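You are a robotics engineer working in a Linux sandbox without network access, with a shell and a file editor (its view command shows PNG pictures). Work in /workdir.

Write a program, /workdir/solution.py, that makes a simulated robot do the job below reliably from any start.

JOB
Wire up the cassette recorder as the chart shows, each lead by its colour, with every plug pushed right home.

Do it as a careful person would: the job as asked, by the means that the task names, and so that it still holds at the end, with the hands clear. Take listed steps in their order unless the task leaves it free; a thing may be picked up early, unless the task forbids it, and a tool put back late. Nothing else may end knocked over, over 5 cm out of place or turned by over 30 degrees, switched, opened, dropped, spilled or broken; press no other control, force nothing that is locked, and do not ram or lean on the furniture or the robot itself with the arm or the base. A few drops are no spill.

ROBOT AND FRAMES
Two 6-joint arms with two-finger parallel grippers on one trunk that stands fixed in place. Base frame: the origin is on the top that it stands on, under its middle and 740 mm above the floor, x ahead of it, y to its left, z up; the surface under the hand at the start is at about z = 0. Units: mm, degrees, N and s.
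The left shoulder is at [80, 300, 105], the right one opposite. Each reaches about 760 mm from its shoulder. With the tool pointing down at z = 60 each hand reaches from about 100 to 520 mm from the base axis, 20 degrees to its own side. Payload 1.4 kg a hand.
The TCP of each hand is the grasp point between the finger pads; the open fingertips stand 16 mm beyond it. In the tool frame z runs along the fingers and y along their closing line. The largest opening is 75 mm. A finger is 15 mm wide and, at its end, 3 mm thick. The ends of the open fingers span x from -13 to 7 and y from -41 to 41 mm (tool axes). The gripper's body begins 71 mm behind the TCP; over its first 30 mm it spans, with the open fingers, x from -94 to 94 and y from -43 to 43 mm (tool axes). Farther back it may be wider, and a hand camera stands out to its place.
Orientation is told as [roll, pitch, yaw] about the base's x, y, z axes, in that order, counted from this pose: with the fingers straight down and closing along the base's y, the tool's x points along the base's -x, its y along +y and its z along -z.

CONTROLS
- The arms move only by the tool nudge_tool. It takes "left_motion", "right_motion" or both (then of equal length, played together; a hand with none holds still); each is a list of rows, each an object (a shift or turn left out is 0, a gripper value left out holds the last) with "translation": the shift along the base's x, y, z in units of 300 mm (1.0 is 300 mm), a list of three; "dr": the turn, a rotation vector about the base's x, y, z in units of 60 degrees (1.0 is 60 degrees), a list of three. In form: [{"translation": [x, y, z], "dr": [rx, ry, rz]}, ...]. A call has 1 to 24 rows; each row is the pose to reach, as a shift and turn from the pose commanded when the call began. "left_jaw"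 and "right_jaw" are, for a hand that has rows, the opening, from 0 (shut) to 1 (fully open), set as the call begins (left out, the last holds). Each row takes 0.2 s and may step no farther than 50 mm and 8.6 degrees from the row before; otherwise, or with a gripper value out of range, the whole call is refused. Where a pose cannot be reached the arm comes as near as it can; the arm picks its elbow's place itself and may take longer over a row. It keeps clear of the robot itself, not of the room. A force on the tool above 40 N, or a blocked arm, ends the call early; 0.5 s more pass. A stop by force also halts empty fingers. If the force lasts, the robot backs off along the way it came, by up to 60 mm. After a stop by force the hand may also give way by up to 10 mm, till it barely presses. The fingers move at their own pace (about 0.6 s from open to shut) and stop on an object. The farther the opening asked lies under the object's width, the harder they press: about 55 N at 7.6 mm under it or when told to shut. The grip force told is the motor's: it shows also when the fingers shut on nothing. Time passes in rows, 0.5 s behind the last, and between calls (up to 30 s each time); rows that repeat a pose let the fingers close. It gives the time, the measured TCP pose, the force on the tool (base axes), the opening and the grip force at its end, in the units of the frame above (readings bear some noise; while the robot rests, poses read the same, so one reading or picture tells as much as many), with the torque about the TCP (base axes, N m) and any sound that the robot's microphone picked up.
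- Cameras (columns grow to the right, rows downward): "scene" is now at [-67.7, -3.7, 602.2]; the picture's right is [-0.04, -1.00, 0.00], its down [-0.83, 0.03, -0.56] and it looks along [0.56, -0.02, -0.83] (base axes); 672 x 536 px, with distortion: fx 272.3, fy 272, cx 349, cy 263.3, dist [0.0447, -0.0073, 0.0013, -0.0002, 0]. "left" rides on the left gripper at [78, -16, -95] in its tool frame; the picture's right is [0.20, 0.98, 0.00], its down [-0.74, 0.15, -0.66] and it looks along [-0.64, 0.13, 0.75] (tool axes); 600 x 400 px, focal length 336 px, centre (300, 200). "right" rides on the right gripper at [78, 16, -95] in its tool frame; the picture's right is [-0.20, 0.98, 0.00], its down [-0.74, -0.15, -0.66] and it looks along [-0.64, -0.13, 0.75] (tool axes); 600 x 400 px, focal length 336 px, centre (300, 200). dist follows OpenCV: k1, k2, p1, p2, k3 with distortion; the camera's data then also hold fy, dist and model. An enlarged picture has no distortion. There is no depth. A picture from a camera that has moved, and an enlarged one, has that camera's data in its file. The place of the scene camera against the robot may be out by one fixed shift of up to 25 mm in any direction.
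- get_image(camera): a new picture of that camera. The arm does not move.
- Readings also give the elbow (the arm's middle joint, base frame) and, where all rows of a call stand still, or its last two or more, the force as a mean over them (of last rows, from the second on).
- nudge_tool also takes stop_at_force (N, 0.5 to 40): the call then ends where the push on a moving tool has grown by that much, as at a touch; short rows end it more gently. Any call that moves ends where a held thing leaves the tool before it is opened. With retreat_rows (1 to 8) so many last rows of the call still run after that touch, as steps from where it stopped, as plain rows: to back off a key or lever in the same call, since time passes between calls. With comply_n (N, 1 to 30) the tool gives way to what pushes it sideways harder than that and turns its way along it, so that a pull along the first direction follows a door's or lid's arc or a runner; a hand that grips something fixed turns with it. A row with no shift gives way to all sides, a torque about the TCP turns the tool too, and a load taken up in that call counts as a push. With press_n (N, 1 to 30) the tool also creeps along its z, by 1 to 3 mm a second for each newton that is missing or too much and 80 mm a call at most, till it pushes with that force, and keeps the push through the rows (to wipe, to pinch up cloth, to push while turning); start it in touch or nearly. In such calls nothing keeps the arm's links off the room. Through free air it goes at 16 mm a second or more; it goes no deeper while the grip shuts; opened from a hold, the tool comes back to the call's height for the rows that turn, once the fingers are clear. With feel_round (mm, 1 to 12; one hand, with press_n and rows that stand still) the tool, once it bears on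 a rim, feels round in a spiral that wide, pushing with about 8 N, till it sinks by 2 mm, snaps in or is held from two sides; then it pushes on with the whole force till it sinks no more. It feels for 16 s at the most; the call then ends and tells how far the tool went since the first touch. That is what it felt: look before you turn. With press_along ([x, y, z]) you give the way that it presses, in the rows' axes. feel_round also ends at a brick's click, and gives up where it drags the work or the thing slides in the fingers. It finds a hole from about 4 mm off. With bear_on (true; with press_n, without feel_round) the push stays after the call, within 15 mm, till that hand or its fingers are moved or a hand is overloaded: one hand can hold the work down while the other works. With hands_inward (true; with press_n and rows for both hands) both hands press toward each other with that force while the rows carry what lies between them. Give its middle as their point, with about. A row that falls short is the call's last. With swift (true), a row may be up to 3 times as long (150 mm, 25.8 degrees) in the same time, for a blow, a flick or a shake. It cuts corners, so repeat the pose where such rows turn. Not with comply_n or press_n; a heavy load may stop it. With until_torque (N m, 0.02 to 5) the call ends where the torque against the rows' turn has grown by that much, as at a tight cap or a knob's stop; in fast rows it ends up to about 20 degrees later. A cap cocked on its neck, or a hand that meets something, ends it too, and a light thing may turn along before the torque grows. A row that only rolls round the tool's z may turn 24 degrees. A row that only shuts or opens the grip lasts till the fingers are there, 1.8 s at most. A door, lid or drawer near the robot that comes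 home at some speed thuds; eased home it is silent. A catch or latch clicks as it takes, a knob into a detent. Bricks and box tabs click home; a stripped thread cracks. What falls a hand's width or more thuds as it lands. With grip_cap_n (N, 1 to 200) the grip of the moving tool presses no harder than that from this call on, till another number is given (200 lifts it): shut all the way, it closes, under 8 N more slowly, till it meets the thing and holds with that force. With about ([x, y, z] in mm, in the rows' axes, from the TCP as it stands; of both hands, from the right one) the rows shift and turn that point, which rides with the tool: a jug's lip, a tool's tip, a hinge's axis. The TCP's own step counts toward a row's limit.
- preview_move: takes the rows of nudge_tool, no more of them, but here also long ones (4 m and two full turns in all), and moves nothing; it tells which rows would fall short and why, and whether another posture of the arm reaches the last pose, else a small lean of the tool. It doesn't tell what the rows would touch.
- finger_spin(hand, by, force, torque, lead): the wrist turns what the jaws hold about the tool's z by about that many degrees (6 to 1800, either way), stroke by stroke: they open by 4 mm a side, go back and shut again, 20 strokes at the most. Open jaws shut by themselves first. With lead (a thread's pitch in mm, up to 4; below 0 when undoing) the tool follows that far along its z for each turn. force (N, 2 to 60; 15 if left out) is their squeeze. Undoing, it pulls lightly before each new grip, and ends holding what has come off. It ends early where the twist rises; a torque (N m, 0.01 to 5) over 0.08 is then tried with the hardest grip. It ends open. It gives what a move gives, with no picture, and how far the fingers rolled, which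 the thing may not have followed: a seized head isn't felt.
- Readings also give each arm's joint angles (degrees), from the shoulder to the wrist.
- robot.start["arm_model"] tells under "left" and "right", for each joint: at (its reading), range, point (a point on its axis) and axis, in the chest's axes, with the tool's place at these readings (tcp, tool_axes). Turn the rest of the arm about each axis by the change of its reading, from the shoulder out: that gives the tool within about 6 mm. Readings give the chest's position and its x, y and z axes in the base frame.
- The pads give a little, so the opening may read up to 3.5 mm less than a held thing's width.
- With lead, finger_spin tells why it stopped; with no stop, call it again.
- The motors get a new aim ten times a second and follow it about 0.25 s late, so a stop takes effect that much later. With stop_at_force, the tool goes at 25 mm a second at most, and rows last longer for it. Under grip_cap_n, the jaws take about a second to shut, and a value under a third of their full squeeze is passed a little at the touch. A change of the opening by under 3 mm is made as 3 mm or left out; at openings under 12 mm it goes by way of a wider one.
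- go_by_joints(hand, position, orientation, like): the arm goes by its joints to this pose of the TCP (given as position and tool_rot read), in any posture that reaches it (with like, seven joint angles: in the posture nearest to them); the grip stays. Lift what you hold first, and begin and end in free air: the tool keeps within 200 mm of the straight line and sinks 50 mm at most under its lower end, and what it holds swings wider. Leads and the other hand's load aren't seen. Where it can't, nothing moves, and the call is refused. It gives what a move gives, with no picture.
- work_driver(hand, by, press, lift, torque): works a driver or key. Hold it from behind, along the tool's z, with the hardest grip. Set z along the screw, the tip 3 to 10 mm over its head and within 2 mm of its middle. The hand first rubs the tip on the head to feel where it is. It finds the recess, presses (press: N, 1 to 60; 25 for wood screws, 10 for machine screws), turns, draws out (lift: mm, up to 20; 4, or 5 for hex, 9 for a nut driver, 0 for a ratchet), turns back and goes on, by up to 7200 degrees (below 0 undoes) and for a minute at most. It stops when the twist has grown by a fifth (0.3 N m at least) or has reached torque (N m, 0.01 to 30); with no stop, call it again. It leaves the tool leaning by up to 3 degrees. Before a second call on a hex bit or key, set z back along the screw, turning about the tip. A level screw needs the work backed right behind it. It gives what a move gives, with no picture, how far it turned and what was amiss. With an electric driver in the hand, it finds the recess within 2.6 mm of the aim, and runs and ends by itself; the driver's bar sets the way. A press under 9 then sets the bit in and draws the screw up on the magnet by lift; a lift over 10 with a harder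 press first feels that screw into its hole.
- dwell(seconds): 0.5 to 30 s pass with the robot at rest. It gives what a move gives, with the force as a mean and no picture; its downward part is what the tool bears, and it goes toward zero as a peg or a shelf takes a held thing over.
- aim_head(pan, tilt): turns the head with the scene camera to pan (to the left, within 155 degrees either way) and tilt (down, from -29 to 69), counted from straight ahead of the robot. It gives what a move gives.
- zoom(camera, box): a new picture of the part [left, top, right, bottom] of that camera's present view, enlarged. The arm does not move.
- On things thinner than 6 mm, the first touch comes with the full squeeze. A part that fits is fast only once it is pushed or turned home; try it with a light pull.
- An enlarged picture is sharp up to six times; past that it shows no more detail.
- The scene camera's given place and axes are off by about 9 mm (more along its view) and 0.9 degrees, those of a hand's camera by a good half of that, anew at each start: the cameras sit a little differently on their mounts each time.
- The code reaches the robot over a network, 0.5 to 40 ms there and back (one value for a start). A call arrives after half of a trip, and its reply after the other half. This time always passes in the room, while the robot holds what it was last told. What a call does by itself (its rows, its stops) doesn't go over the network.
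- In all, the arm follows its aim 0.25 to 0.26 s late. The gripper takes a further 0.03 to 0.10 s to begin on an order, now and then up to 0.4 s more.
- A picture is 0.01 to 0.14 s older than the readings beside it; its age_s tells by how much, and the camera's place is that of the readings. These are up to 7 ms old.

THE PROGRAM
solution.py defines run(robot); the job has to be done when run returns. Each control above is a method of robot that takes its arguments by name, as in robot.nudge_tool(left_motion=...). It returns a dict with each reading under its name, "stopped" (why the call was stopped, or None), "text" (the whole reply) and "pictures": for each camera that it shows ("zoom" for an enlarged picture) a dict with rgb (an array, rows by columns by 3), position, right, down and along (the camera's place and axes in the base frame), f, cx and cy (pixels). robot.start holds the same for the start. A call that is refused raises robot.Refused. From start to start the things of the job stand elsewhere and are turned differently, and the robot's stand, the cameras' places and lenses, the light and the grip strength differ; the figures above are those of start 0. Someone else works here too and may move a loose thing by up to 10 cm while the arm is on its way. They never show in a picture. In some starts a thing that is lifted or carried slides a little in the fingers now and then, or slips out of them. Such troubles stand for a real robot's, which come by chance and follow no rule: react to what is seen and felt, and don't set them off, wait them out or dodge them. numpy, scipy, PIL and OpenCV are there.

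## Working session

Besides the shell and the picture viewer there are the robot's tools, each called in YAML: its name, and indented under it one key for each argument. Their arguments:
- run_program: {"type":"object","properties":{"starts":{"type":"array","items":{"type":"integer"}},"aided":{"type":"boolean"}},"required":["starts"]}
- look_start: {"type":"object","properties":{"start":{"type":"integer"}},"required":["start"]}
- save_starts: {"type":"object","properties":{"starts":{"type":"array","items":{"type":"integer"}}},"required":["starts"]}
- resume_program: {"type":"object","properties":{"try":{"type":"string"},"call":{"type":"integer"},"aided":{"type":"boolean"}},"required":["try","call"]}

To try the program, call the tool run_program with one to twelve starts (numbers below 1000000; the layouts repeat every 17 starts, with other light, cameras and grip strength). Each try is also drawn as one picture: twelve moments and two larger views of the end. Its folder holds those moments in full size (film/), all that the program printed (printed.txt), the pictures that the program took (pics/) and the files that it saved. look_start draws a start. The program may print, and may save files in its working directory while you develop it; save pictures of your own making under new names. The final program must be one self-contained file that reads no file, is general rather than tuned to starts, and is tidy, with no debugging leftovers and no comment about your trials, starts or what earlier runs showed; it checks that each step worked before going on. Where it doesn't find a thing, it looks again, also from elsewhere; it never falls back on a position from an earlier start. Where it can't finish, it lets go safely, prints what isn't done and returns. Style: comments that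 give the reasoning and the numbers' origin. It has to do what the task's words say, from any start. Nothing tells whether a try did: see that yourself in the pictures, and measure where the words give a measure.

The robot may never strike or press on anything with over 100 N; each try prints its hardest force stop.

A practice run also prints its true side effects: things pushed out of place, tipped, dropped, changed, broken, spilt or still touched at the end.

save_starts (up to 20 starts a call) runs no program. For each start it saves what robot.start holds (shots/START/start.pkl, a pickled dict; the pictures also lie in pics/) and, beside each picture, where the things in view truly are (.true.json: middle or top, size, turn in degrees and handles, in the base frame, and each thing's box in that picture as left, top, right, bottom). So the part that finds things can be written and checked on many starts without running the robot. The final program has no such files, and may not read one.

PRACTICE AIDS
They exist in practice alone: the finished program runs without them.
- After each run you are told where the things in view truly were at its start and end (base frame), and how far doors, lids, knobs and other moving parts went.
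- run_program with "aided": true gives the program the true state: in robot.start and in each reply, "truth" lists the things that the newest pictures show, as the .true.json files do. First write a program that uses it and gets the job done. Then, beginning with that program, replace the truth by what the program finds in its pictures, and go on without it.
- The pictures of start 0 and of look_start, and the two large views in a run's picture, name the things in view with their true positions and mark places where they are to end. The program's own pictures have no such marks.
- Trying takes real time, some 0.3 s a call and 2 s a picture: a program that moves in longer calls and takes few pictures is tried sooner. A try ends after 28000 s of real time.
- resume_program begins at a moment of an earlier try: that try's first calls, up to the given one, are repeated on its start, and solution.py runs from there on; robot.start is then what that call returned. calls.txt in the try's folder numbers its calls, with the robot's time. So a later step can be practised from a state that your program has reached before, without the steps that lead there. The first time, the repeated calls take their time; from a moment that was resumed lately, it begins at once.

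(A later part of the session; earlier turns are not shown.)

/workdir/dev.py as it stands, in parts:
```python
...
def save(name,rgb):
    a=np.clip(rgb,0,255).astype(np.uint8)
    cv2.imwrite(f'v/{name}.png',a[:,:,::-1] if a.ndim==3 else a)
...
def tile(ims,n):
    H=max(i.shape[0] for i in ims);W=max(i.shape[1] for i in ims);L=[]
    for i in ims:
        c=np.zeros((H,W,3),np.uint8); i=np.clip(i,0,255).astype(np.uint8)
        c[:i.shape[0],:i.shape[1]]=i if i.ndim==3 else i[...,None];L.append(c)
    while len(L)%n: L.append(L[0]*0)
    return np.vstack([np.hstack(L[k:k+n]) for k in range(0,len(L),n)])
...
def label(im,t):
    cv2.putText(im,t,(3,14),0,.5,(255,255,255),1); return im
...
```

run_program:
  starts: [17,1,20,5,6,24,8,26,29,13,14,16]

```text
start 17: the program ran to its end; ended at 887 s after 728 calls; force stops 0; side effects: none; picture: runs/018_start17/film.png
truly, at the start (base frame, mm): white lead middle [229.0, 98.0, 3.0]; white plug middle [316.0, 151.0, 6.0], turned -76.0 degrees; white plug middle [331.0, 93.0, 6.0], turned -76.0 degrees; red lead middle [215.0, -8.0, 3.0]; red plug middle [310.0, 31.0, 6.0], turned -85.0 degrees; red plug middle [315.0, -28.0, 6.0], turned -85.0 degrees; blue lead middle [177.0, 239.0, 3.0]; blue plug middle [276.0, 262.0, 6.0], turned -94.0 degrees; blue plug middle [272.0, 202.0, 6.0], turned -94.0 degrees; green lead middle [245.0, -361.0, 3.0]; green plug middle [324.0, -298.0, 6.0], turned -69.0 degrees; green plug middle [346.0, -353.0, 6.0], turned -69.0 degrees; yellow lead middle [227.0, -121.0, 3.0]; yellow plug middle [318.0, -75.0, 6.0], turned -81.0 degrees; yellow plug middle [328.0, -134.0, 6.0], turned -81.0 degrees; black lead middle [196.0, -199.0, 3.0]
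truly, at the end (base frame, mm): white lead middle [316.0, 118.0, 28.0]; white plug middle [393.0, 174.0, 38.0], turned -90.0 degrees; white plug middle [393.0, 19.0, 38.0], turned -90.0 degrees; red lead middle [304.0, 47.0, 20.0]; red plug middle [393.0, 126.0, 38.0], turned -90.0 degrees; red plug middle [393.0, -25.0, 38.0], turned -90.0 degrees; blue lead middle [308.0, 157.0, 25.0]; blue plug middle [393.0, 250.0, 38.0], turned -90.0 degrees; blue plug middle [393.0, 63.0, 38.0], turned -90.0 degrees; green lead middle [310.0, -255.0, 25.0]; green plug middle [393.0, -157.0, 38.0], turned -90.0 degrees; green plug middle [393.0, -354.0, 38.0], turned -90.0 degrees; yellow lead middle [303.0, -142.0, 20.0]; yellow plug middle [393.0, -69.0, 38.0], turned -90.0 degrees; yellow plug middle [393.0, -215.0, 38.0], turned -90.0 degrees; black lead middle [306.0, -196.0, 21.0]
All six leads are plugged in and home.

start 1: the program ran to its end; ended at 768 s after 638 calls; force stops 0; side effects: none; picture: runs/018_start1/film.png
truly, at the start (base frame, mm): white lead middle [225.0, 105.0, 3.0]; white plug middle [314.0, 155.0, 6.0], turned -78.0 degrees; white plug middle [326.0, 97.0, 6.0], turned -78.0 degrees; red lead middle [226.0, 17.0, 3.0]; red plug middle [327.0, 31.0, 6.0], turned -100.0 degrees; red plug middle [317.0, -28.0, 6.0], turned -100.0 degrees; blue lead middle [237.0, 246.0, 3.0]; blue plug middle [330.0, 287.0, 6.0], turned -83.0 degrees; blue plug middle [337.0, 227.0, 6.0], turned -83.0 degrees; green lead middle [163.0, -349.0, 3.0]; green plug middle [243.0, -285.0, 6.0], turned -69.0 degrees; green plug middle [265.0, -341.0, 6.0], turned -69.0 degrees; yellow lead middle [191.0, -115.0, 3.0]; yellow plug middle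 [286.0, -78.0, 6.0], turned -86.0 degrees; yellow plug middle [290.0, -138.0, 6.0], turned -86.0 degrees; black lead middle [249.0, -262.0, 3.0]
truly, at the end (base frame, mm): white lead middle [304.0, 97.0, 20.0]; white plug middle [393.0, 174.0, 38.0], turned -90.0 degrees; white plug middle [393.0, 19.0, 38.0], turned -91.0 degrees; red lead middle [303.0, 51.0, 21.0]; red plug middle [393.0, 126.0, 38.0], turned -90.0 degrees; red plug middle [393.0, -25.0, 38.0], turned -91.0 degrees; blue lead middle [308.0, 157.0, 25.0]; blue plug middle [393.0, 250.0, 38.0], turned -90.0 degrees; blue plug middle [393.0, 63.0, 38.0], turned -90.0 degrees; green lead middle [310.0, -256.0, 26.0]; green plug middle [393.0, -157.0, 38.0], turned -90.0 degrees; green plug middle [393.0, -354.0, 38.0], turned -91.0 degrees; yellow lead middle [303.0, -141.0, 20.0]; yellow plug middle [393.0, -69.0, 38.0], turned -90.0 degrees; yellow plug middle [393.0, -215.0, 38.0], turned -90.0 degrees; black lead middle [305.0, -197.0, 22.0]
All six leads are plugged in and home.

start 20: the program ran to its end; ended at 866 s after 707 calls; force stops 0; side effects: none; picture: runs/018_start20/film.png
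truly, at the start (base frame, mm): white lead middle [168.0, 211.0, 3.0]; white plug middle [269.0, 224.0, 6.0], turned -100.0 degrees; white plug middle [259.0, 165.0, 6.0], turned -100.0 degrees; red lead middle [210.0, 83.0, 3.0]; red plug middle [305.0, 120.0, 6.0], turned -86.0 degrees; red plug middle [309.0, 61.0, 6.0], turned -86.0 degrees; blue lead middle [187.0, 322.0, 3.0]; blue plug middle [283.0, 355.0, 6.0], turned -88.0 degrees; blue plug middle [285.0, 295.0, 6.0], turned -88.0 degrees; green lead middle [196.0, -233.0, 3.0]; green plug middle [297.0, -219.0, 6.0], turned -99.0 degrees; green plug middle [288.0, -278.0, 6.0], turned -99.0 degrees; yellow lead middle [215.0, -3.0, 3.0]; yellow plug middle [315.0, 20.0, 6.0], turned -94.0 degrees; yellow plug middle [310.0, -40.0, 6.0], turned -94.0 degrees; black lead middle [235.0, -121.0, 3.0]
truly, at the end (base frame, mm): white lead middle [314.0, 214.0, 25.0]; white plug middle [393.0, 274.0, 38.0], turned -91.0 degrees; white plug middle [393.0, 119.0, 38.0], turned -91.0 degrees; red lead middle [304.0, 148.0, 19.0]; red plug middle [393.0, 226.0, 38.0], turned -90.0 degrees; red plug middle [393.0, 75.0, 38.0], turned -90.0 degrees; blue lead middle [309.0, 258.0, 22.0]; blue plug middle [393.0, 350.0, 38.0], turned -90.0 degrees; blue plug middle [393.0, 163.0, 38.0], turned -90.0 degrees; green lead middle [310.0, -156.0, 27.0]; green plug middle [393.0, -57.0, 38.0], turned -90.0 degrees; green plug middle [393.0, -254.0, 38.0], turned -90.0 degrees; yellow lead middle [303.0, -42.0, 20.0]; yellow plug middle [393.0, 31.0, 38.0], turned -90.0 degrees; yellow plug middle [393.0, -115.0, 38.0], turned -90.0 degrees; black lead middle [305.0, -97.0, 23.0]
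All six leads are plugged in and home.

start 5: the program ran to its end; ended at 718 s after 594 calls; force stops 0; side effects: none; picture: runs/018_start5/film.png
truly, at the start (base frame, mm): white lead middle [166.0, 111.0, 4.0]; white plug middle [270.0, 127.0, 6.0], turned -99.0 degrees; white plug middle [250.0, 49.0, 7.0], turned -109.0 degrees; red lead middle [233.0, 46.0, 3.0]; red plug middle [333.0, 64.0, 6.0], turned -102.0 degrees; red plug middle [327.0, 4.0, 6.0], turned -96.0 degrees; blue lead middle [228.0, 268.0, 3.0]; blue plug middle [325.0, 298.0, 6.0], turned -90.0 degrees; blue plug middle [325.0, 238.0, 6.0], turned -90.0 degrees; green lead middle [241.0, -330.0, 3.0]; green plug middle [339.0, -302.0, 6.0], turned -92.0 degrees; green plug middle [338.0, -362.0, 6.0], turned -92.0 degrees; yellow lead middle [220.0, -69.0, 3.0]; yellow plug middle [319.0, -44.0, 6.0], turned -93.0 degrees; yellow plug middle [316.0, -104.0, 6.0], turned -93.0 degrees; black lead middle [203.0, -226.0, 3.0]
truly, at the end (base frame, mm): white lead middle [304.0, 96.0, 21.0]; white plug middle [393.0, 174.0, 38.0], turned -90.0 degrees; white plug middle [393.0, 19.0, 38.0], turned -90.0 degrees; red lead middle [304.0, 50.0, 20.0]; red plug middle [393.0, 126.0, 38.0], turned -90.0 degrees; red plug middle [393.0, -25.0, 38.0], turned -90.0 degrees; blue lead middle [308.0, 157.0, 24.0]; blue plug middle [393.0, 250.0, 38.0], turned -90.0 degrees; blue plug middle [393.0, 63.0, 38.0], turned -90.0 degrees; green lead middle [310.0, -255.0, 25.0]; green plug middle [393.0, -157.0, 38.0], turned -90.0 degrees; green plug middle [393.0, -354.0, 38.0], turned -90.0 degrees; yellow lead middle [303.0, -142.0, 20.0]; yellow plug middle [393.0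, -69.0, 38.0], turned -90.0 degrees; yellow plug middle [393.0, -215.0, 38.0], turned -90.0 degrees; black lead middle [306.0, -197.0, 20.0]
All six leads are plugged in and home.

start 6: the program ran to its end; ended at 837 s after 710 calls; force stops 0; side effects: none; picture: runs/018_start6/film.png
truly, at the start (base frame, mm): white lead middle [144.0, 61.0, 3.0]; white plug middle [245.0, 73.0, 6.0], turned -100.0 degrees; white plug middle [234.0, 14.0, 7.0], turned -100.0 degrees; red lead middle [245.0, 18.0, 3.0]; red plug middle [337.0, 62.0, 6.0], turned -82.0 degrees; red plug middle [346.0, 3.0, 6.0], turned -82.0 degrees; blue lead middle [174.0, 228.0, 3.0]; blue plug middle [273.0, 252.0, 6.0], turned -94.0 degrees; blue plug middle [269.0, 192.0, 6.0], turned -94.0 degrees; green lead middle [236.0, -370.0, 3.0]; green plug middle [332.0, -334.0, 6.0], turned -87.0 degrees; green plug middle [335.0, -394.0, 6.0], turned -87.0 degrees; yellow lead middle [226.0, -96.0, 3.0]; yellow plug middle [324.0, -65.0, 6.0], turned -90.0 degrees; yellow plug middle [324.0, -125.0, 6.0], turned -90.0 degrees; black lead middle [182.0, -194.0, 3.0]
truly, at the end (base frame, mm): white lead middle [304.0, 97.0, 21.0]; white plug middle [393.0, 174.0, 38.0], turned -90.0 degrees; white plug middle [393.0, 19.0, 38.0], turned -90.0 degrees; red lead middle [304.0, 50.0, 20.0]; red plug middle [393.0, 126.0, 38.0], turned -90.0 degrees; red plug middle [393.0, -25.0, 38.0], turned -90.0 degrees; blue lead middle [308.0, 157.0, 24.0]; blue plug middle [393.0, 250.0, 38.0], turned -90.0 degrees; blue plug middle [393.0, 63.0, 38.0], turned -90.0 degrees; green lead middle [310.0, -256.0, 25.0]; green plug middle [393.0, -157.0, 38.0], turned -91.0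 degrees; green plug middle [393.0, -354.0, 38.0], turned -91.0 degrees; yellow lead middle [303.0, -142.0, 20.0]; yellow plug middle [393.0, -69.0, 38.0], turned -90.0 degrees; yellow plug middle [393.0, -215.0, 38.0], turned -90.0 degrees; black lead middle [306.0, -196.0, 20.0]
All six leads are plugged in and home.

start 24: the program ran to its end; ended at 942 s after 767 calls; force stops 0; side effects: none; picture: runs/018_start24/film.png
truly, at the start (base frame, mm): white lead middle [169.0, -51.0, 3.0]; white plug middle [266.0, -20.0, 6.0], turned -89.0 degrees; white plug middle [267.0, -80.0, 6.0], turned -89.0 degrees; red lead middle [254.0, -106.0, 4.0]; red plug middle [350.0, -78.0, 6.0], turned -88.0 degrees; red plug middle [352.0, -138.0, 6.0], turned -88.0 degrees; blue lead middle [238.0, 106.0, 3.0]; blue plug middle [297.0, 189.0, 6.0], turned -52.0 degrees; blue plug middle [333.0, 142.0, 6.0], turned -52.0 degrees; green lead middle [254.0, -365.0, 3.0]; green plug middle [350.0, -401.0, 6.0], turned -128.0 degrees; green plug middle [313.0, -448.0, 6.0], turned -128.0 degrees; yellow lead middle [186.0, -185.0, 3.0]; yellow plug middle [283.0, -151.0, 6.0], turned -88.0 degrees; yellow plug middle [285.0, -211.0, 6.0], turned -88.0 degrees; black lead middle [262.0, -261.0, 3.0]
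truly, at the end (base frame, mm): white lead middle [304.0, -3.0, 20.0]; white plug middle [393.0, 74.0, 38.0], turned -90.0 degrees; white plug middle [393.0, -81.0, 38.0], turned -90.0 degrees; red lead middle [304.0, -42.0, 23.0]; red plug middle [393.0, 26.0, 38.0], turned -90.0 degrees; red plug middle [393.0, -125.0, 38.0], turned -90.0 degrees; blue lead middle [307.0, 57.0, 28.0]; blue plug middle [393.0, 150.0, 38.0], turned -90.0 degrees; blue plug middle [393.0, -37.0, 38.0], turned -90.0 degrees; green lead middle [310.0, -356.0, 26.0]; green plug middle [393.0, -257.0, 38.0], turned -90.0 degrees; green plug middle [393.0, -454.0, 38.0], turned -90.0 degrees; yellow lead middle [303.0, -241.0, 21.0]; yellow plug middle [393.0, -169.0, 38.0], turned -90.0 degrees; yellow plug middle [393.0, -315.0, 38.0], turned -90.0 degrees; black lead middle [306.0, -296.0, 19.0]
All six leads are plugged in and home.

start 8: the program ran to its end; ended at 676 s after 572 calls; force stops 0; side effects: none; picture: runs/018_start8/film.png
truly, at the start (base frame, mm): white lead middle [167.0, 111.0, 5.0]; white plug middle [270.0, 120.0, 7.0], turned -99.0 degrees; white plug middle [254.0, 62.0, 7.0], turned -101.0 degrees; red lead middle [245.0, 67.0, 3.0]; red plug middle [345.0, 90.0, 6.0], turned -95.0 degrees; red plug middle [340.0, 30.0, 6.0], turned -95.0 degrees; blue lead middle [176.0, 169.0, 3.0]; blue plug middle [258.0, 230.0, 6.0], turned -71.0 degrees; blue plug middle [278.0, 173.0, 6.0], turned -71.0 degrees; green lead middle [180.0, -233.0, 4.0]; green plug middle [281.0, -234.0, 7.0], turned -106.0 degrees; green plug middle [265.0, -292.0, 6.0], turned -108.0 degrees; yellow lead middle [248.0, -46.0, 3.0]; yellow plug middle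 [344.0, -13.0, 6.0], turned -88.0 degrees; yellow plug middle [346.0, -73.0, 6.0], turned -88.0 degrees; black lead middle [198.0, -167.0, 4.0]
truly, at the end (base frame, mm): white lead middle [303.0, 147.0, 23.0]; white plug middle [393.0, 224.0, 38.0], turned -90.0 degrees; white plug middle [393.0, 69.0, 38.0], turned -90.0 degrees; red lead middle [303.0, 101.0, 21.0]; red plug middle [393.0, 176.0, 38.0], turned -90.0 degrees; red plug middle [393.0, 25.0, 38.0], turned -90.0 degrees; blue lead middle [309.0, 207.0, 21.0]; blue plug middle [393.0, 300.0, 38.0], turned -90.0 degrees; blue plug middle [393.0, 113.0, 38.0], turned -90.0 degrees; green lead middle [301.0, -223.0, 18.0]; green plug middle [355.0, -110.0, 11.0], turned -41.0 degrees; green plug middle [393.0, -304.0, 38.0], turned -90.0 degrees; yellow lead middle [303.0, -94.0, 21.0]; yellow plug middle [393.0, -19.0, 38.0], turned -90.0 degrees; yellow plug middle [393.0, -165.0, 38.0], turned -90.0 degrees; black lead middle [306.0, -148.0, 21.0]
Not finished: the green plug is not home in recorder OUT R.

start 26: the program ran to its end; ended at 1390 s after 1122 calls; force stops 0; side effects: none; picture: runs/018_start26/film.png
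truly, at the start (base frame, mm): white lead middle [225.0, 121.0, 3.0]; white plug middle [303.0, 186.0, 6.0], turned -67.0 degrees; white plug middle [326.0, 131.0, 6.0], turned -67.0 degrees; red lead middle [241.0, 33.0, 3.0]; red plug middle [336.0, 71.0, 6.0], turned -86.0 degrees; red plug middle [341.0, 11.0, 6.0], turned -86.0 degrees; blue lead middle [245.0, 328.0, 3.0]; blue plug middle [344.0, 352.0, 6.0], turned -94.0 degrees; blue plug middle [340.0, 292.0, 6.0], turned -94.0 degrees; green lead middle [194.0, -288.0, 3.0]; green plug middle [285.0, -241.0, 6.0], turned -80.0 degrees; green plug middle [295.0, -301.0, 6.0], turned -80.0 degrees; yellow lead middle [201.0, -78.0, 5.0]; yellow plug middle [292.0, -29.0, 6.0], turned -78.0 degrees; yellow plug middle [300.0, -86.0, 6.0], turned -79.0 degrees; black lead middle [217.0, -148.0, 4.0]
truly, at the end (base frame, mm): white lead middle [278.0, 193.0, 14.0]; white plug middle [393.0, 224.0, 38.0], turned -90.0 degrees; white plug middle [328.0, 191.0, 10.0], turned -73.0 degrees; red lead middle [305.0, 111.0, 21.0]; red plug middle [393.0, 176.0, 38.0], turned -91.0 degrees; red plug middle [393.0, 25.0, 38.0], turned -90.0 degrees; blue lead middle [310.0, 209.0, 22.0]; blue plug middle [393.0, 300.0, 38.0], turned -90.0 degrees; blue plug middle [393.0, 113.0, 38.0], turned -90.0 degrees; green lead middle [272.0, -314.0, 14.0]; green plug middle [300.0, -222.0, 7.0], turned -48.0 degrees; green plug middle [393.0, -304.0, 38.0], turned -90.0 degrees; yellow lead middle [316.0, -101.0, 28.0]; yellow plug middle [393.0, -165.0, 38.0], turned -90.0 degrees; yellow plug middle [393.0, -19.0, 38.0], turned -90.0 degrees; black lead middle [280.0, -180.0, 14.0]
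Not finished: the white plug is not home in recorder IN L; the black plug is not home in recorder DC; the green plug is not home in recorder OUT R.

start 29: the program ran to its end; ended at 630 s after 516 calls; force stops 0; side effects: none; picture: runs/018_start29/film.png
truly, at the start (base frame, mm): white lead middle [239.0, 43.0, 3.0]; white plug middle [333.0, 82.0, 6.0], turned -85.0 degrees; white plug middle [338.0, 22.0, 6.0], turned -85.0 degrees; red lead middle [231.0, -38.0, 3.0]; red plug middle [331.0, -18.0, 6.0], turned -96.0 degrees; red plug middle [325.0, -78.0, 6.0], turned -96.0 degrees; blue lead middle [239.0, 167.0, 3.0]; blue plug middle [332.0, 207.0, 6.0], turned -84.0 degrees; blue plug middle [338.0, 147.0, 6.0], turned -84.0 degrees; green lead middle [251.0, -345.0, 3.0]; green plug middle [352.0, -350.0, 6.0], turned -108.0 degrees; green plug middle [331.0, -407.0, 6.0], turned -111.0 degrees; yellow lead middle [251.0, -165.0, 3.0]; yellow plug middle [345.0, -126.0, 6.0], turned -84.0 degrees; yellow plug middle [351.0, -186.0, 6.0], turned -84.0 degrees; black lead middle [213.0, -255.0, 3.0]
truly, at the end (base frame, mm): white lead middle [304.0, 47.0, 20.0]; white plug middle [393.0, 124.0, 38.0], turned -90.0 degrees; white plug middle [393.0, -31.0, 38.0], turned -90.0 degrees; red lead middle [303.0, 1.0, 21.0]; red plug middle [393.0, 76.0, 38.0], turned -90.0 degrees; red plug middle [393.0, -75.0, 38.0], turned -90.0 degrees; blue lead middle [308.0, 106.0, 25.0]; blue plug middle [393.0, 200.0, 38.0], turned -90.0 degrees; blue plug middle [393.0, 13.0, 38.0], turned -90.0 degrees; green lead middle [310.0, -306.0, 26.0]; green plug middle [393.0, -207.0, 38.0], turned -90.0 degrees; green plug middle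 [393.0, -404.0, 38.0], turned -91.0 degrees; yellow lead middle [303.0, -192.0, 20.0]; yellow plug middle [393.0, -119.0, 38.0], turned -90.0 degrees; yellow plug middle [393.0, -265.0, 38.0], turned -90.0 degrees; black lead middle [305.0, -247.0, 22.0]
All six leads are plugged in and home.

start 13: the program ran to its end; ended at 1004 s after 855 calls; force stops 0; side effects: none; picture: runs/018_start13/film.png
truly, at the start (base frame, mm): white lead middle [236.0, 121.0, 3.0]; white plug middle [337.0, 148.0, 6.0], turned -108.0 degrees; white plug middle [318.0, 91.0, 6.0], turned -108.0 degrees; red lead middle [254.0, 2.0, 3.0]; red plug middle [348.0, 43.0, 6.0], turned -83.0 degrees; red plug middle [355.0, -16.0, 6.0], turned -83.0 degrees; blue lead middle [129.0, 129.0, 3.0]; blue plug middle [219.0, 176.0, 6.0], turned -80.0 degrees; blue plug middle [230.0, 117.0, 6.0], turned -80.0 degrees; green lead middle [178.0, -350.0, 3.0]; green plug middle [260.0, -289.0, 6.0], turned -71.0 degrees; green plug middle [280.0, -346.0, 6.0], turned -71.0 degrees; yellow lead middle [199.0, -85.0, 3.0]; yellow plug middle [299.0, -67.0, 6.0], turned -96.0 degrees; yellow plug middle [292.0, -127.0, 6.0], turned -97.0 degrees; black lead middle [204.0, -164.0, 3.0]
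truly, at the end (base frame, mm): white lead middle [316.0, 115.0, 23.0]; white plug middle [393.0, 174.0, 38.0], turned -90.0 degrees; white plug middle [393.0, 19.0, 38.0], turned -90.0 degrees; red lead middle [304.0, 49.0, 18.0]; red plug middle [393.0, 126.0, 38.0], turned -90.0 degrees; red plug middle [393.0, -25.0, 38.0], turned -91.0 degrees; blue lead middle [310.0, 164.0, 27.0]; blue plug middle [393.0, 250.0, 38.0], turned -90.0 degrees; blue plug middle [393.0, 63.0, 38.0], turned -90.0 degrees; green lead middle [310.0, -255.0, 25.0]; green plug middle [393.0, -157.0, 38.0], turned -90.0 degrees; green plug middle [393.0, -354.0, 38.0], turned -90.0 degrees; yellow lead middle [303.0, -143.0, 20.0]; yellow plug middle [393.0, -69.0, 38.0], turned -90.0 degrees; yellow plug middle [393.0, -215.0, 38.0], turned -90.0 degrees; black lead middle [306.0, -197.0, 20.0]
All six leads are plugged in and home.

start 14: the program ran to its end; ended at 1258 s after 1061 calls; force stops 0; side effects: none; picture: runs/018_start14/film.png
truly, at the start (base frame, mm): white lead middle [212.0, 130.0, 5.0]; white plug middle [314.0, 137.0, 6.0], turned -104.0 degrees; white plug middle [299.0, 79.0, 6.0], turned -105.0 degrees; red lead middle [241.0, -4.0, 3.0]; red plug middle [339.0, 26.0, 6.0], turned -90.0 degrees; red plug middle [339.0, -34.0, 6.0], turned -90.0 degrees; blue lead middle [188.0, 191.0, 4.0]; blue plug middle [265.0, 262.0, 6.0], turned -63.0 degrees; blue plug middle [286.0, 206.0, 7.0], turned -63.0 degrees; green lead middle [170.0, -305.0, 3.0]; green plug middle [264.0, -267.0, 6.0], turned -85.0 degrees; green plug middle [269.0, -327.0, 6.0], turned -85.0 degrees; yellow lead middle [186.0, -110.0, 3.0]; yellow plug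 middle [270.0, -51.0, 6.0], turned -73.0 degrees; yellow plug middle [288.0, -109.0, 6.0], turned -73.0 degrees; black lead middle [234.0, -143.0, 4.0]
truly, at the end (base frame, mm): white lead middle [304.0, 101.0, 22.0]; white plug middle [393.0, 174.0, 38.0], turned -90.0 degrees; white plug middle [393.0, 19.0, 38.0], turned -91.0 degrees; red lead middle [302.0, 51.0, 25.0]; red plug middle [393.0, 126.0, 38.0], turned -90.0 degrees; red plug middle [393.0, -25.0, 38.0], turned -90.0 degrees; blue lead middle [282.0, 195.0, 16.0]; blue plug middle [393.0, 250.0, 38.0], turned -90.0 degrees; blue plug middle [335.0, 195.0, 9.0], turned -35.0 degrees; green lead middle [311.0, -256.0, 23.0]; green plug middle [393.0, -157.0, 38.0], turned -90.0 degrees; green plug middle [393.0, -354.0, 38.0], turned -90.0 degrees; yellow lead middle [333.0, -177.0, 29.0]; yellow plug middle [393.0, -69.0, 38.0], turned -90.0 degrees; yellow plug middle [393.0, -215.0, 38.0], turned -90.0 degrees; black lead middle [306.0, -194.0, 19.0]
Not finished: the blue plug is not home in recorder OUT L.

start 16: the program ran to its end; ended at 812 s after 662 calls; force stops 0; side effects: none; picture: runs/018_start16/film.png
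truly, at the start (base frame, mm): white lead middle [177.0, 85.0, 3.0]; white plug middle [264.0, 137.0, 6.0], turned -77.0 degrees; white plug middle [278.0, 78.0, 6.0], turned -77.0 degrees; red lead middle [222.0, 0.0, 3.0]; red plug middle [319.0, 31.0, 6.0], turned -89.0 degrees; red plug middle [320.0, -29.0, 6.0], turned -89.0 degrees; blue lead middle [242.0, 227.0, 3.0]; blue plug middle [342.0, 247.0, 6.0], turned -96.0 degrees; blue plug middle [336.0, 187.0, 6.0], turned -96.0 degrees; green lead middle [170.0, -294.0, 3.0]; green plug middle [272.0, -300.0, 6.0], turned -111.0 degrees; green plug middle [251.0, -356.0, 6.0], turned -111.0 degrees; yellow lead middle [205.0, -85.0, 3.0]; yellow plug middle [307.0, -82.0, 6.0], turned -106.0 degrees; yellow plug middle [291.0, -140.0, 6.0], turned -106.0 degrees; black lead middle [240.0, -243.0, 3.0]
truly, at the end (base frame, mm): white lead middle [304.0, 97.0, 20.0]; white plug middle [393.0, 174.0, 38.0], turned -90.0 degrees; white plug middle [393.0, 19.0, 38.0], turned -90.0 degrees; red lead middle [303.0, 51.0, 21.0]; red plug middle [393.0, 126.0, 38.0], turned -90.0 degrees; red plug middle [393.0, -25.0, 38.0], turned -90.0 degrees; blue lead middle [308.0, 156.0, 25.0]; blue plug middle [393.0, 250.0, 38.0], turned -90.0 degrees; blue plug middle [393.0, 63.0, 38.0], turned -90.0 degrees; green lead middle [310.0, -256.0, 26.0]; green plug middle [393.0, -157.0, 38.0], turned -90.0 degrees; green plug middle [393.0, -354.0, 38.0], turned -91.0 degrees; yellow lead middle [303.0, -142.0, 20.0]; yellow plug middle [393.0, -69.0, 38.0], turned -90.0 degrees; yellow plug middle [393.0, -215.0, 38.0], turned -90.0 degrees; black lead middle [306.0, -188.0, 23.0]
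All six leads are plugged in and home.
```

```bash
cd /workdir; python3 sm.py -q 018_start{17,1,20,5,6,24,29,13,16} | cut -c1-250
```

```text
== 018_start17
57 T1+11 2(-83,80,6)l c0.0/0.0 r1.57 SHIFT[4 left -54.9 132.6 -21 -50. 112.6 -19 -14 -25. 0.]
213 T5+7 0(-117,309,-3)N c0.0/0.0 r0.82 SHIFT[0 left -116.9 309. -3 -110. 289. -8 -14 -25. 0.]
236 T5+7 0(-109,288,-8)l c0.0/0.0 r0.74 STOP[left None "left hand out of reach approached as far as the a] STOP[left None "left hand out of reach approached as far as the a]
257 T5+7 7(-97,-136,-8)r c0.13/0.0 r0.94 SHIFT[10 right -104.5 -195.1 -7 -50. -205.1 8 -5 -25. 0.]
477 T11+1 3(-99,209,-44)l c0.17/0.02 r0.22 H(26 -10 0 0.46) L14.5 L13.7 L12.2 ASIDE[3 -50. 99.7 -40]
506 T11+1 3(-45,109,-59)l c0.67/1.35 r0.96 SHIFT[3 left -44.6 108.9 -59 -95. 238.9 -23 -5 -46. 0.] d(3. 1.9)
526 T11+1 3(-90,220,-37)l c0.08/1.33 r0.08 SHIFT[3 left -89.7 219.9 -37 -80. 259.9 -12 -32 -25. 0.] W11.0
546 T11+1 3(-70,238,-28)l c0.02/0.92 r0.02 SHIFT[3 left -69.5 238.2 -28 -50. 258.2 -2 -32 -25. 0.]
598 T12+0 
== 018_start1
57 T1+11 4(-58,135,-23)l c0.0/0.0 r2.52 SHIFT[2 left -65.7 76.3 -9 -110. 56.3 2 -14 -25. 0.]
252 T6+6 11(-129,-289,21)N c0.0/0.0 r1.44 SHIFT[11 right -129. -289.3 21 -80. -289.3 29 -14 -25. 0.]
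338 T8+4 9(-89,-116,-40)r c0.09/0.0 r1.69 SHIFT[7 right -68.8 -141.7 25 -125. -11.7 40 -32 -25. 0.]
360 T8+4 9(-89,-116,-41)r c0.01/0.0 r2.38 SHIFT[7 right -135.1 -25. 72 -95. -55. 40 -14 -25. 0.]
473 T11+1 8(-128,-143,73)r c2.0/0.66 r1.79 SHIFT[8 right -127.7 -143.1 73 -95. -243.1 24 -14 -25. 0.] d(-0.8 2.8)
525 T12+0 
== 018_start20
57 T1+11 9(-82,-94,-4)r c0.05/0.0 r1.72 SHIFT[7 right -65.2 -121.9 31 -95. -191.9 18 -14 -25. 0.]
223 T5+7 0(-110,303,2)N c0.0/0.0 r0.9 SHIFT[0 left -109.7 303. 2 -65. 283. -15 -14 -25. 0.]
347 T8+4 11(-105,-333,-9)r c0.0/0.0 r0.12 H(26 -10 0 0.69) L4.1 L2.6 E(-0.2 0.1 -2.1) H(26 -10 0 0.68) E(6.3 -0. 0.2) P20/22N:0.6
449 T11+1 3(-89,211,-38)l c0.26/0.11 r0.26 H(28 -10 0 0.53) L19.3 L18.6 L17.9 ASIDE[3 -50. 93.2 -40]
478 T11+1 3(-36,110,-62)l c1.0/1.36 r1.41 SHIFT[3 left -36.5 110.5 -62 -95. 230.5 -25 -14 -46. 0.] d(1.4 3.1)
498 T11+1 3(-81,213,-40)l c0.26/1.59 r0.26 SHIFT[3 left -80.8 213.4 -40 -80. 253.4 -14 -32 -25. 0.] W2.6
518 T11+1 3(-44,248,-6)l c0.05/1.05 r0.05 SHIFT[3 left -43.6 248.5 -6 -110. 258.5 -23 -14 -46. 0.]
569 T12+0 
== 018_start5
91 T2+10 1(-117,187,49)N c0.0/0.0 r1.27 SHIFT[1 left -116.6 187.3 49 -110. 197.3 40 -14 -25. 0.]
116 T2+10 1(-111,200,54)N c0.0/0.0 r1.31 SHIFT[1 left -111. 200.3 54 -125. 220.3 40 -14 -25. 0.]
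141 T2+10 1(-130,225,67)N c0.0/0.0 r1.52 SHIFT[1 right -129.9 224.6 67 -80. 204.6 37 -14 -25. 0.]
459 T11+1 11(-61,-314,-54)r c0.0/0.0 r0.21 H(26 -9 -0 0.57) E(-0.2 0. 0.1) H(27 -10 0 0.58) L2.0 L1.4 E(7.3 -0. 0.2) P20/21N:0.4
497 T12+0 
== 018_start6
57 T1+11 9(-56,-94,-19)r c0.0/0.0 r2.54 SHIFT[7 right -109.6 -146.2 -15 -65. -126.2 -17 -14 -25. 0.]
117 T2+10 5(-47,51,8)r c0.0/0.0 r1.89 SHIFT[4 left -158.6 59.3 -10 -80. 79.3 21 -14 -25. 0.]
276 T6+6 10(-124,-216,-62)N c0.01/0.0 r1.85 SHIFT[10 right -124.5 -216. -62 -125. -216. -40 -14 -25. 0.] d(2.7 0.9)
299 T6+6 10(-130,-223,-67)N c0.01/0.0 r1.93 SHIFT[10 right -130.4 -223.4 -67 -125. -243.4 -40 -14 -25. 0.]
322 T6+6 10(-133,-249,-71)N c0.02/0.0 r1.98 SHIFT[10 right -132.9 -249. -71 -95. -239. -40 -14 -25. 0.]
445 T9+3 0(-120,298,-3)N c0.0/0.04 r1.49 SHIFT[0 left -119.8 298.5 -3 -65. 298.5 -18 -14 -25. 0.]
527 T11+1 3(-114,206,-52)l c0.94/0.0 r1.12 SHIFT[3 left -113.9 205.9 -52 -95. 235.9 -23 -14 -25. 0.]
579 T12+0 
== 018_start24
55 T1+11 10(-35,-148,-2)r c0.0/0.0 r2.44 H(28 -10 -0 0.69) L3.0 L2.2 E(1.8 -0.3 -1.) H(28 -10 0 0.64) L2.5 E(1.9 0.3 -0.9) P20/22N:0.1
313 T8+4 8(-34,-252,0)r c0.33/0.61 r2.02 SHIFT[8 right -34.3 -251.9 0 -50. -271.9 1 -32 -25. 0.]
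369 T9+3 0(-99,344,38)l c0.0/0.72 r1.57 SHIFT[0 left -98.9 344.1 38 -80. 334.1 34 -32 -25. 0.]
390 T9+3 0(-81,334,33)l c0.0/0.69 r1.49 SHIFT[0 left -81.4 334.3 33 -110. 334.3 40 -32 -25. 0.]
411 T9+3 0(-109,334,34)l c0.0/0.61 r1.56 SHIFT[0 left -109.4 333.5 34 -50. 333.5 21 -32 -25. 0.]
466 T10+2 3(-28,289,25)l c0.01/0.0 r1.73 d(-6.8 4.7) H(23 -13 1 0.44) ASIDE[3 -50. 93.9 -40]
489 T10+2 3(-52,97,-47)l c0.1/0.01 r1.71 H(26 -8 3 0.46) L2.1 L1.6 E(-0. -0.3 -1.2) H(28 -9 6 0.48) L1.9 L1.4 L2.9 ASIDE[3 -80. 88. -40]
529 T10+2 3(-85,87,-54)l c0.09/0.04 r1.8 H(23 -7 2 0.44) L4.6 L3.8 E(-2.6 -1.3 -2.) H(23 -8 3 0.45) L1.6 L3.2 L2.1 E(-2.5 -0. -2.9) H(25 -10 6 0.47) E(4.9 0. 0.3) P24/24N:0.5
579 T11+1 4(-129,50,-73)l c1.0/0.97 r1.49 SHIFT[4 left -128.8 50.2 -73 -95. 80.2 -40 -32 -25. 0.] W10.9
631 T12+0 
== 018_start29
127 T3+9 7(-75,-150,-7)r c0.0/0.0 r1.74 SHIFT[9 right -37.7 -93.9 -9 -50. -113.9 -15 -14 -46. 0.]
443 T12+0 
== 018_start13
57 T1+11 4(-75,134,-18)l c0.01/0.0 r2.96 SHIFT[2 left -43.6 95.6 10 -95. 65.6 19 -14 -46. 0.]
82 T1+11 4(-75,134,-18)l c0.0/0.0 r2.75 SHIFT[2 right -90.2 89.8 42 -125. 59.8 28 -14 -25. 0.]
181 T3+9 7(-80,-121,33)r c0.0/0.0 r3.23 SHIFT[9 right -100.2 -82. -7 -50. -182. -12 -5 -25. 0.]
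240 T4+8 8(-133,-239,19)N c0.02/0.0 r2.74 SHIFT[8 right -133.3 -238.8 19 -95. -238.8 7 -14 0. 0.]
434 T9+3 0(-173,243,80)N c0.0/0.0 r2.21 SHIFT[0 left -172.9 243.4 80 -125. 253.4 60 -16 -0. 176.]
456 T9+3 0(-122,251,63)N c0.07/0.0 r2.02 SHIFT[0 left -122.4 251.4 63 -125. 281.4 40 -14 -25. 0.]
478 T9+3 0(-134,288,71)N c0.0/0.0 r2.07 SHIFT[0 left -133.7 288.2 71 -95. 288.2 40 -14 -25. 0.]
532 T10+2 6(-93,-6,53)r c0.02/0.8 r1.62 SHIFT[6 right -93.3 -5.7 53 -110. -15.7 40 -32 -25. 0.]
553 T10+2 6(-114,-10,61)r c0.01/0.49 r1.59 SHIFT[6 right -113.6 -9.7 61 -80. -39.7 35 -5 -25. 0.]
574 T10+2 6(-81,-38,42)r c0.2/0.76 r1.6 SHIFT[6 right -81.3 -38.1 42 -110. -18.1 40 -14 -25. 0.]
628 T11+1 2(-124,108,63)r c1.03/1.05 r1.37 SHIFT[2 right -124.5 108.2 63 -50. 188.2 34 -32 -25. 0.] d(-2.1 4.) W4.8
680 T12+0 
== 018_start16
125 T3+9 7(-69,-149,20)r c0.0/0.0 r1.35 SHIFT[9 right -102.6 -95.9 -15 -65. -105.9 -6 -14 -25. 0.]
182 T4+8 11(-143,-313,-21)N c0.0/0.0 r0.83 SHIFT[11 right -143. -312.9 -21 -95. -312.9 -5 -14 0. 0.] LF d(-0.2 2.)
271 T6+6 3(-57,233,-6)l c0.26/0.01 r0.76 H(25 -10 0 0.64) L1.6 L1.3 L2.9 ASIDE[3 -50. 101.6 -35]
303 T6+6 3(-50,102,-36)l c0.12/0.0 r0.85 H(25 -5 -2 0.39) E(0.2 -1. -1.2) H(25 -6 -1 0.39) E(0.4 -0.1 -0.4) H(25 -5 -1 0.38) L2.0 E(0.3 0.1 -1.5) H(25 -5 -2 0.38) L2.0 E(0.3 -0.8 -2.2) H(24 -5 -2 0.38) ASIDE[3 -125. 231.2 13]
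518 T11+1 0(-91,272,52)l c0.03/0.14 r0.2 H(27 -10 -0 0.62) E(0.7 0. -0.6) H(27 -10 -0 0.61) E(5.3 -0.2 0.3) P20/21N:0.7
552 T12+0 
```

```bash
cd /workdir; python3 sm.py 018_start8 | tail -6 | cut -c1-250;  python3 sm.py -q 018_start{26,14} | cut -c1-220
```

```text
311 T6+6 8(-46,-101,88)N c0.7/0.0 r2.5 3(-107,158,-51)l c0.01/0.13 r2.5 H(27 -10 -0 0.54) E(4.3 -0.1 0.4) P20/21N:0.7
343 T7+5 1(-122,116,-10)l c0.12/0.0 r2.33 H(27 -10 0 0.52) L1.5 E(4.2 -0.1 0.1) P20/22N:0.4
376 T8+4 2(-47,86,-4)l c0.09/0.0 r2.42 H(27 -10 1 0.67) L2.6 E(5.1 -0.1 0.2) P20/22N:0.1
409 T9+3 5(-50,19,-27)l c0.0/0.0 r2.93 H(26 -10 0 0.65) L3.5 E(4.2 -0. 0.3) P20/19N:0.4
441 T10+2 8(-46,-101,88)N c0.7/0.0 r2.35 4(-125,73,-68)l c0.63/0.02 r2.35 H(28 -11 0 0.52) E(4.3 -0.1 0.1) P20/21N:0.2
471 T11+1 8(-46,-101,88)N c0.71/0.0 r1.31 poses 8@-46/-101/88 loose 1
== 018_start26
39 T0+12 1(-90,188,23)l c0.0/0.0 r0.72 d(-2.4 1.6) H(27 -10 0 0.56 s0.36) ASIDE[1 -80. 220.5 26]
66 T0+12 1(-79,217,21)l c0.0/0.0 r0.72 H(27 -10 0 0.57 s0.38) ASIDE[1 -65. 240.9 18]
129 T1+11 1(-64,239,17)l c0.0/0.0 r0.71 H(26 -10 0 0.59 s0.36) ASIDE[1 -95. 241.1 21]
156 T1+11 1(-94,240,20)l c0.0/0.0 r0.76 H(28 -10 0 0.57 s0.39) ASIDE[1 -50. 211.3 0]
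183 T1+11 1(-49,213,1)l c0.01/0.0 r0.77 H(27 -10 -0 0.57 s0.37) ASIDE[1 -110. 211.5 15]
210 T1+11 4(-64,128,-4)l c0.07/0.0 r0.91 H(27 -10 -0 0.60 s0.35) ASIDE[4 -50. 97.4 5]
305 T3+9 0(-49,349,-2)l c0.0/0.05 r1.96 H(27 -11 0 0.65) L3.9 L1.9 L1.5 E(0.3 -0.8 -1.4) H(27 -11 -0 0.65) E(4.3 -0.1 -0.) P20/21N:0.3
385 T5+7 7(-6,-106,-12)r c0.0/0.0 r1.4 H(37 -9 2 0.38 s0.41) E(17.8 -0.3 11.5) H(40 -10 2 0.39 s0.43) E(19. -0.4 13.2) H(37 -10 3 0.36 s0.41) ASIDE[7 -65. -85.3 34]
423 T5+7 7(-54,-76,42)r c0.0/0.0 r1.72 H(39 -9 -1 0.30 s0.06) ASIDE[7 -95. -57.4 40]
485 T6+6 11(-98,-302,10)N c0.0/0.0 r1.4 SHIFT[11 right -98. -301.7 10 -95. -281.7 13 -14 -25. 0.]
542 T7+5 4(-50,98,5)l c0.0/0.0 r1.36 H(26 -10 0 0.62 s0.37) ASIDE[4 -80. 96.2 3]
599 T8+4 4(-78,87,-41)l c0.04/0.0 r1.02 H(26 -11 0 0.55 s0.31) ASIDE[4 -65. 66.6 -36]
624 T8+4 4(-65,66,-43)l c0.01/0.0 r1.02 H(24 -10 0 0.54 s0.33) ASIDE[4 -95. 75.9 -40]
649 T8+4 4(-96,76,-52)l c0.03/0.0 r1.13 H(26 -10 0 0.49 s0.29) ASIDE[4 -110. 176.6 -24]
674 T8+4 4(-84,132,-47)l c1.0/0.0 r2.06 SHIFT[4 left -84.2 131.6 -47 -125. 11.6 -40 -5 -25. 0.]
730 T9+3 4(-113,13,-71)l c1.0/0.57 r2.19 SHIFT[4 left -112.6 13.4 -71 -125. 13.4 -40 -5 -25. 0.]
752 T9+3 4(-130,13,-79)l c1.0/0.17 r2.3 SHIFT[4 left -130.1 12.6 -79 -125. 12.6 -40 -5 -25. 0.]
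774 T9+3 4(-131,12,-78)l c0.97/0.11 r2.25 SHIFT[4 left -130.9 12.2 -78 -80. 52.2 -40 -14 -25. 0.]
796 T9+3 4(-81,50,-51)l c0.18/0.64 r1.06 SHIFT[4 left -81.2 50.2 -51 -50. 50.2 -35 -32 -25. 0.]
818 T9+3 4(-51,49,-43)l c0.09/0.06 r0.81 H(25 -10 1 0.54 s0.35) ASIDE[4 -95. 76.1 -40]
842 T9+3 4(-95,75,-50)l c0.06/0.0 r0.92 d(1.4 1.6) H(24 -10 1 0.59 s0.34) ASIDE[4 -110. 96.3 -40]
866 T9+3 4(-111,97,-46)l c0.74/0.0 r1.55 H(28 -11 5 0.50 s0.23) ASIDE[4 -65. 185.3 -6]
890 T9+3 4(-58,190,4)l c0.23/0.31 r0.95 H(29 -7 -1 0.32 s0.45) ASIDE[4 -50. 87.5 -26]
914 T9+3 4(-50,86,-51)l c1.02/0.0 r1.91 SHIFT[4 left -50. 85.8 -51 -80. 185.8 -12 -14 -46. 0.]
936 T9+3 poses 4@-64/190/3 7@-72/-69/70 8@-96/-217/43 loose 3
== 018_start14
60 T1+11 8(-129,-219,5)N c0.0/0.0 r0.84 SHIFT[8 right -128.6 -219.3 5 -95. -239.3 -9 -14 0. 0.]
293 T7+5 4(-70,104,-31)l c0.04/0.02 r1.51 H(26 -10 1 0.58 s0.65) L1.6 L1.4 L2.6 ASIDE[4 -65. 77.2 -33]
391 T9+3 9(-102,-72,64)r c1.04/0.4 r1.79 SHIFT[9 right -101.8 -72.1 64 -95. -62.1 -18 -5 -25. 0.]
412 T9+3 9(-73,-80,-10)r c1.0/0.49 r1.38 SHIFT[9 left -72.8 -79.8 -10 -125. -59.8 -28 -32 -25. 0.] d(-1. 2.)
464 T10+2 0(-137,310,62)N c0.0/1.04 r0.38 SHIFT[0 left -137. 310.2 62 -125. 300.2 40 -22 -25. 0.] LF LF d(-0.1 2.1 blind)
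484 T10+2 0(-127,303,57)l c0.0/1.27 r0.29 SHIFT[0 left -127.4 302.8 57 -110. 302.8 40 -14 -25. 0.] LF LF d(-1.7 2. blind)
504 T10+2 0(-114,302,53)l c0.0/1.15 r0.23 SHIFT[0 left -114. 301.8 53 -125. 301.8 40 -14 -25. 0.]
524 T10+2 0(-129,302,57)l c0.0/1.27 r0.3 SHIFT[0 left -128.8 302.2 57 -110. 302.2 40 -14 -25. 0.]
544 T10+2 0(-113,303,53)l c0.0/1.19 r0.22 SHIFT[0 left -112.9 302.7 53 -50. 302.7 40 -22 -46. 0.] d(-2.7 -0.1)
564 T10+2 0(-65,294,33)l c0.0/1.46 r0.23 SHIFT[0 left -64.8 294.3 33 -110. 304.3 40 -5 -46. 0.]
584 T10+2 0(-109,302,49)l c0.0/1.33 r0.19 SHIFT[0 left -109.4 301.7 49 -50. 301.7 40 -22 -46. 0.]
604 T10+2 0(-59,294,38)l c0.0/1.3 r0.22 SHIFT[0 left -58.6 294. 38 -110. 304. 40 -5 -46. 0.]
624 T10+2 0(-112,302,49)l c0.0/1.22 r0.2 SHIFT[0 left -112.2 302.1 49 -50. 302.1 40 -14 -46. 0.] d(-3.3 0.3)
644 T10+2 0(-53,296,36)l c0.0/1.12 r0.29 SHIFT[0 left -52.9 295.9 36 -110. 305.9 40 -5 -46. 0.]
664 T10+2 0(-109,304,48)l c0.0/1.42 r0.2 SHIFT[0 left -108.8 304.5 48 -50. 304.5 40 -22 -46. 0.]
684 T10+2 0(-54,299,38)l c0.0/1.2 r0.26 SHIFT[0 left -54.2 299.4 38 -110. 299.4 40 -5 -46. 0.]
704 T10+2 0(-109,298,44)l c0.0/1.32 r0.16 SHIFT[0 left -109.2 298.5 44 -50. 298.5 40 -14 -46. 0.]
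724 T10+2 0(-48,297,39)l c0.0/0.93 r0.21 SHIFT[0 left -48.1 297. 39 -110. 297. 40 -5 -46. 0.]
744 T10+2 0(-109,296,45)l c0.0/1.31 r0.17 SHIFT[0 left -109.3 296.2 45 -50. 296.2 40 -22 -46. 0.]
764 T10+2 0(-52,291,35)l c0.0/1.04 r0.1 SHIFT[0 left -52. 290.9 35 -110. 300.9 40 -5 -46. 0.]
784 T10+2 0(-110,300,47)l c0.0/1.23 r0.22 SHIFT[0 left -110.5 300.5 47 -50. 300.5 40 -22 -46. 0.] d(-2.6 0.6)
837 T11+1 poses 3@-61/252/52 loose 1
```

```bash
cd /workdir; cat > tv.py <<'E'
# tv.py run:n[:half] ... -> tiles of table pictures (half l/r)
from dev import *
import sys
ims=[]
for a in sys.argv[1:]:
    r,n,*h=a.split(':'); r=r if '_' in r else sorted(glob.glob(f'runs/*_start{r}'))[-1][5:]
    im=cv2.imread(f'runs/{r}/d{int(n):04d}_table.jpg')[:,:,::-1]
    im=im[:220,160:580] if h==['l'] else im[:220,500:920] if h==['r'] else im[:220,330:750]
    ims.append(label(cv2.resize(im,None,fx=1.25,fy=1.25,interpolation=cv2.INTER_CUBIC),a))
save('a',tile(ims,3))
E
python3 tv.py 17:477:l 17:506:l 17:526:l 20:449:l 20:478:l 14:564:l 14:837:l 8:471:r 26:385:r 26:423:r 24:466:l 16:303:l
```

```text
(no output)
```

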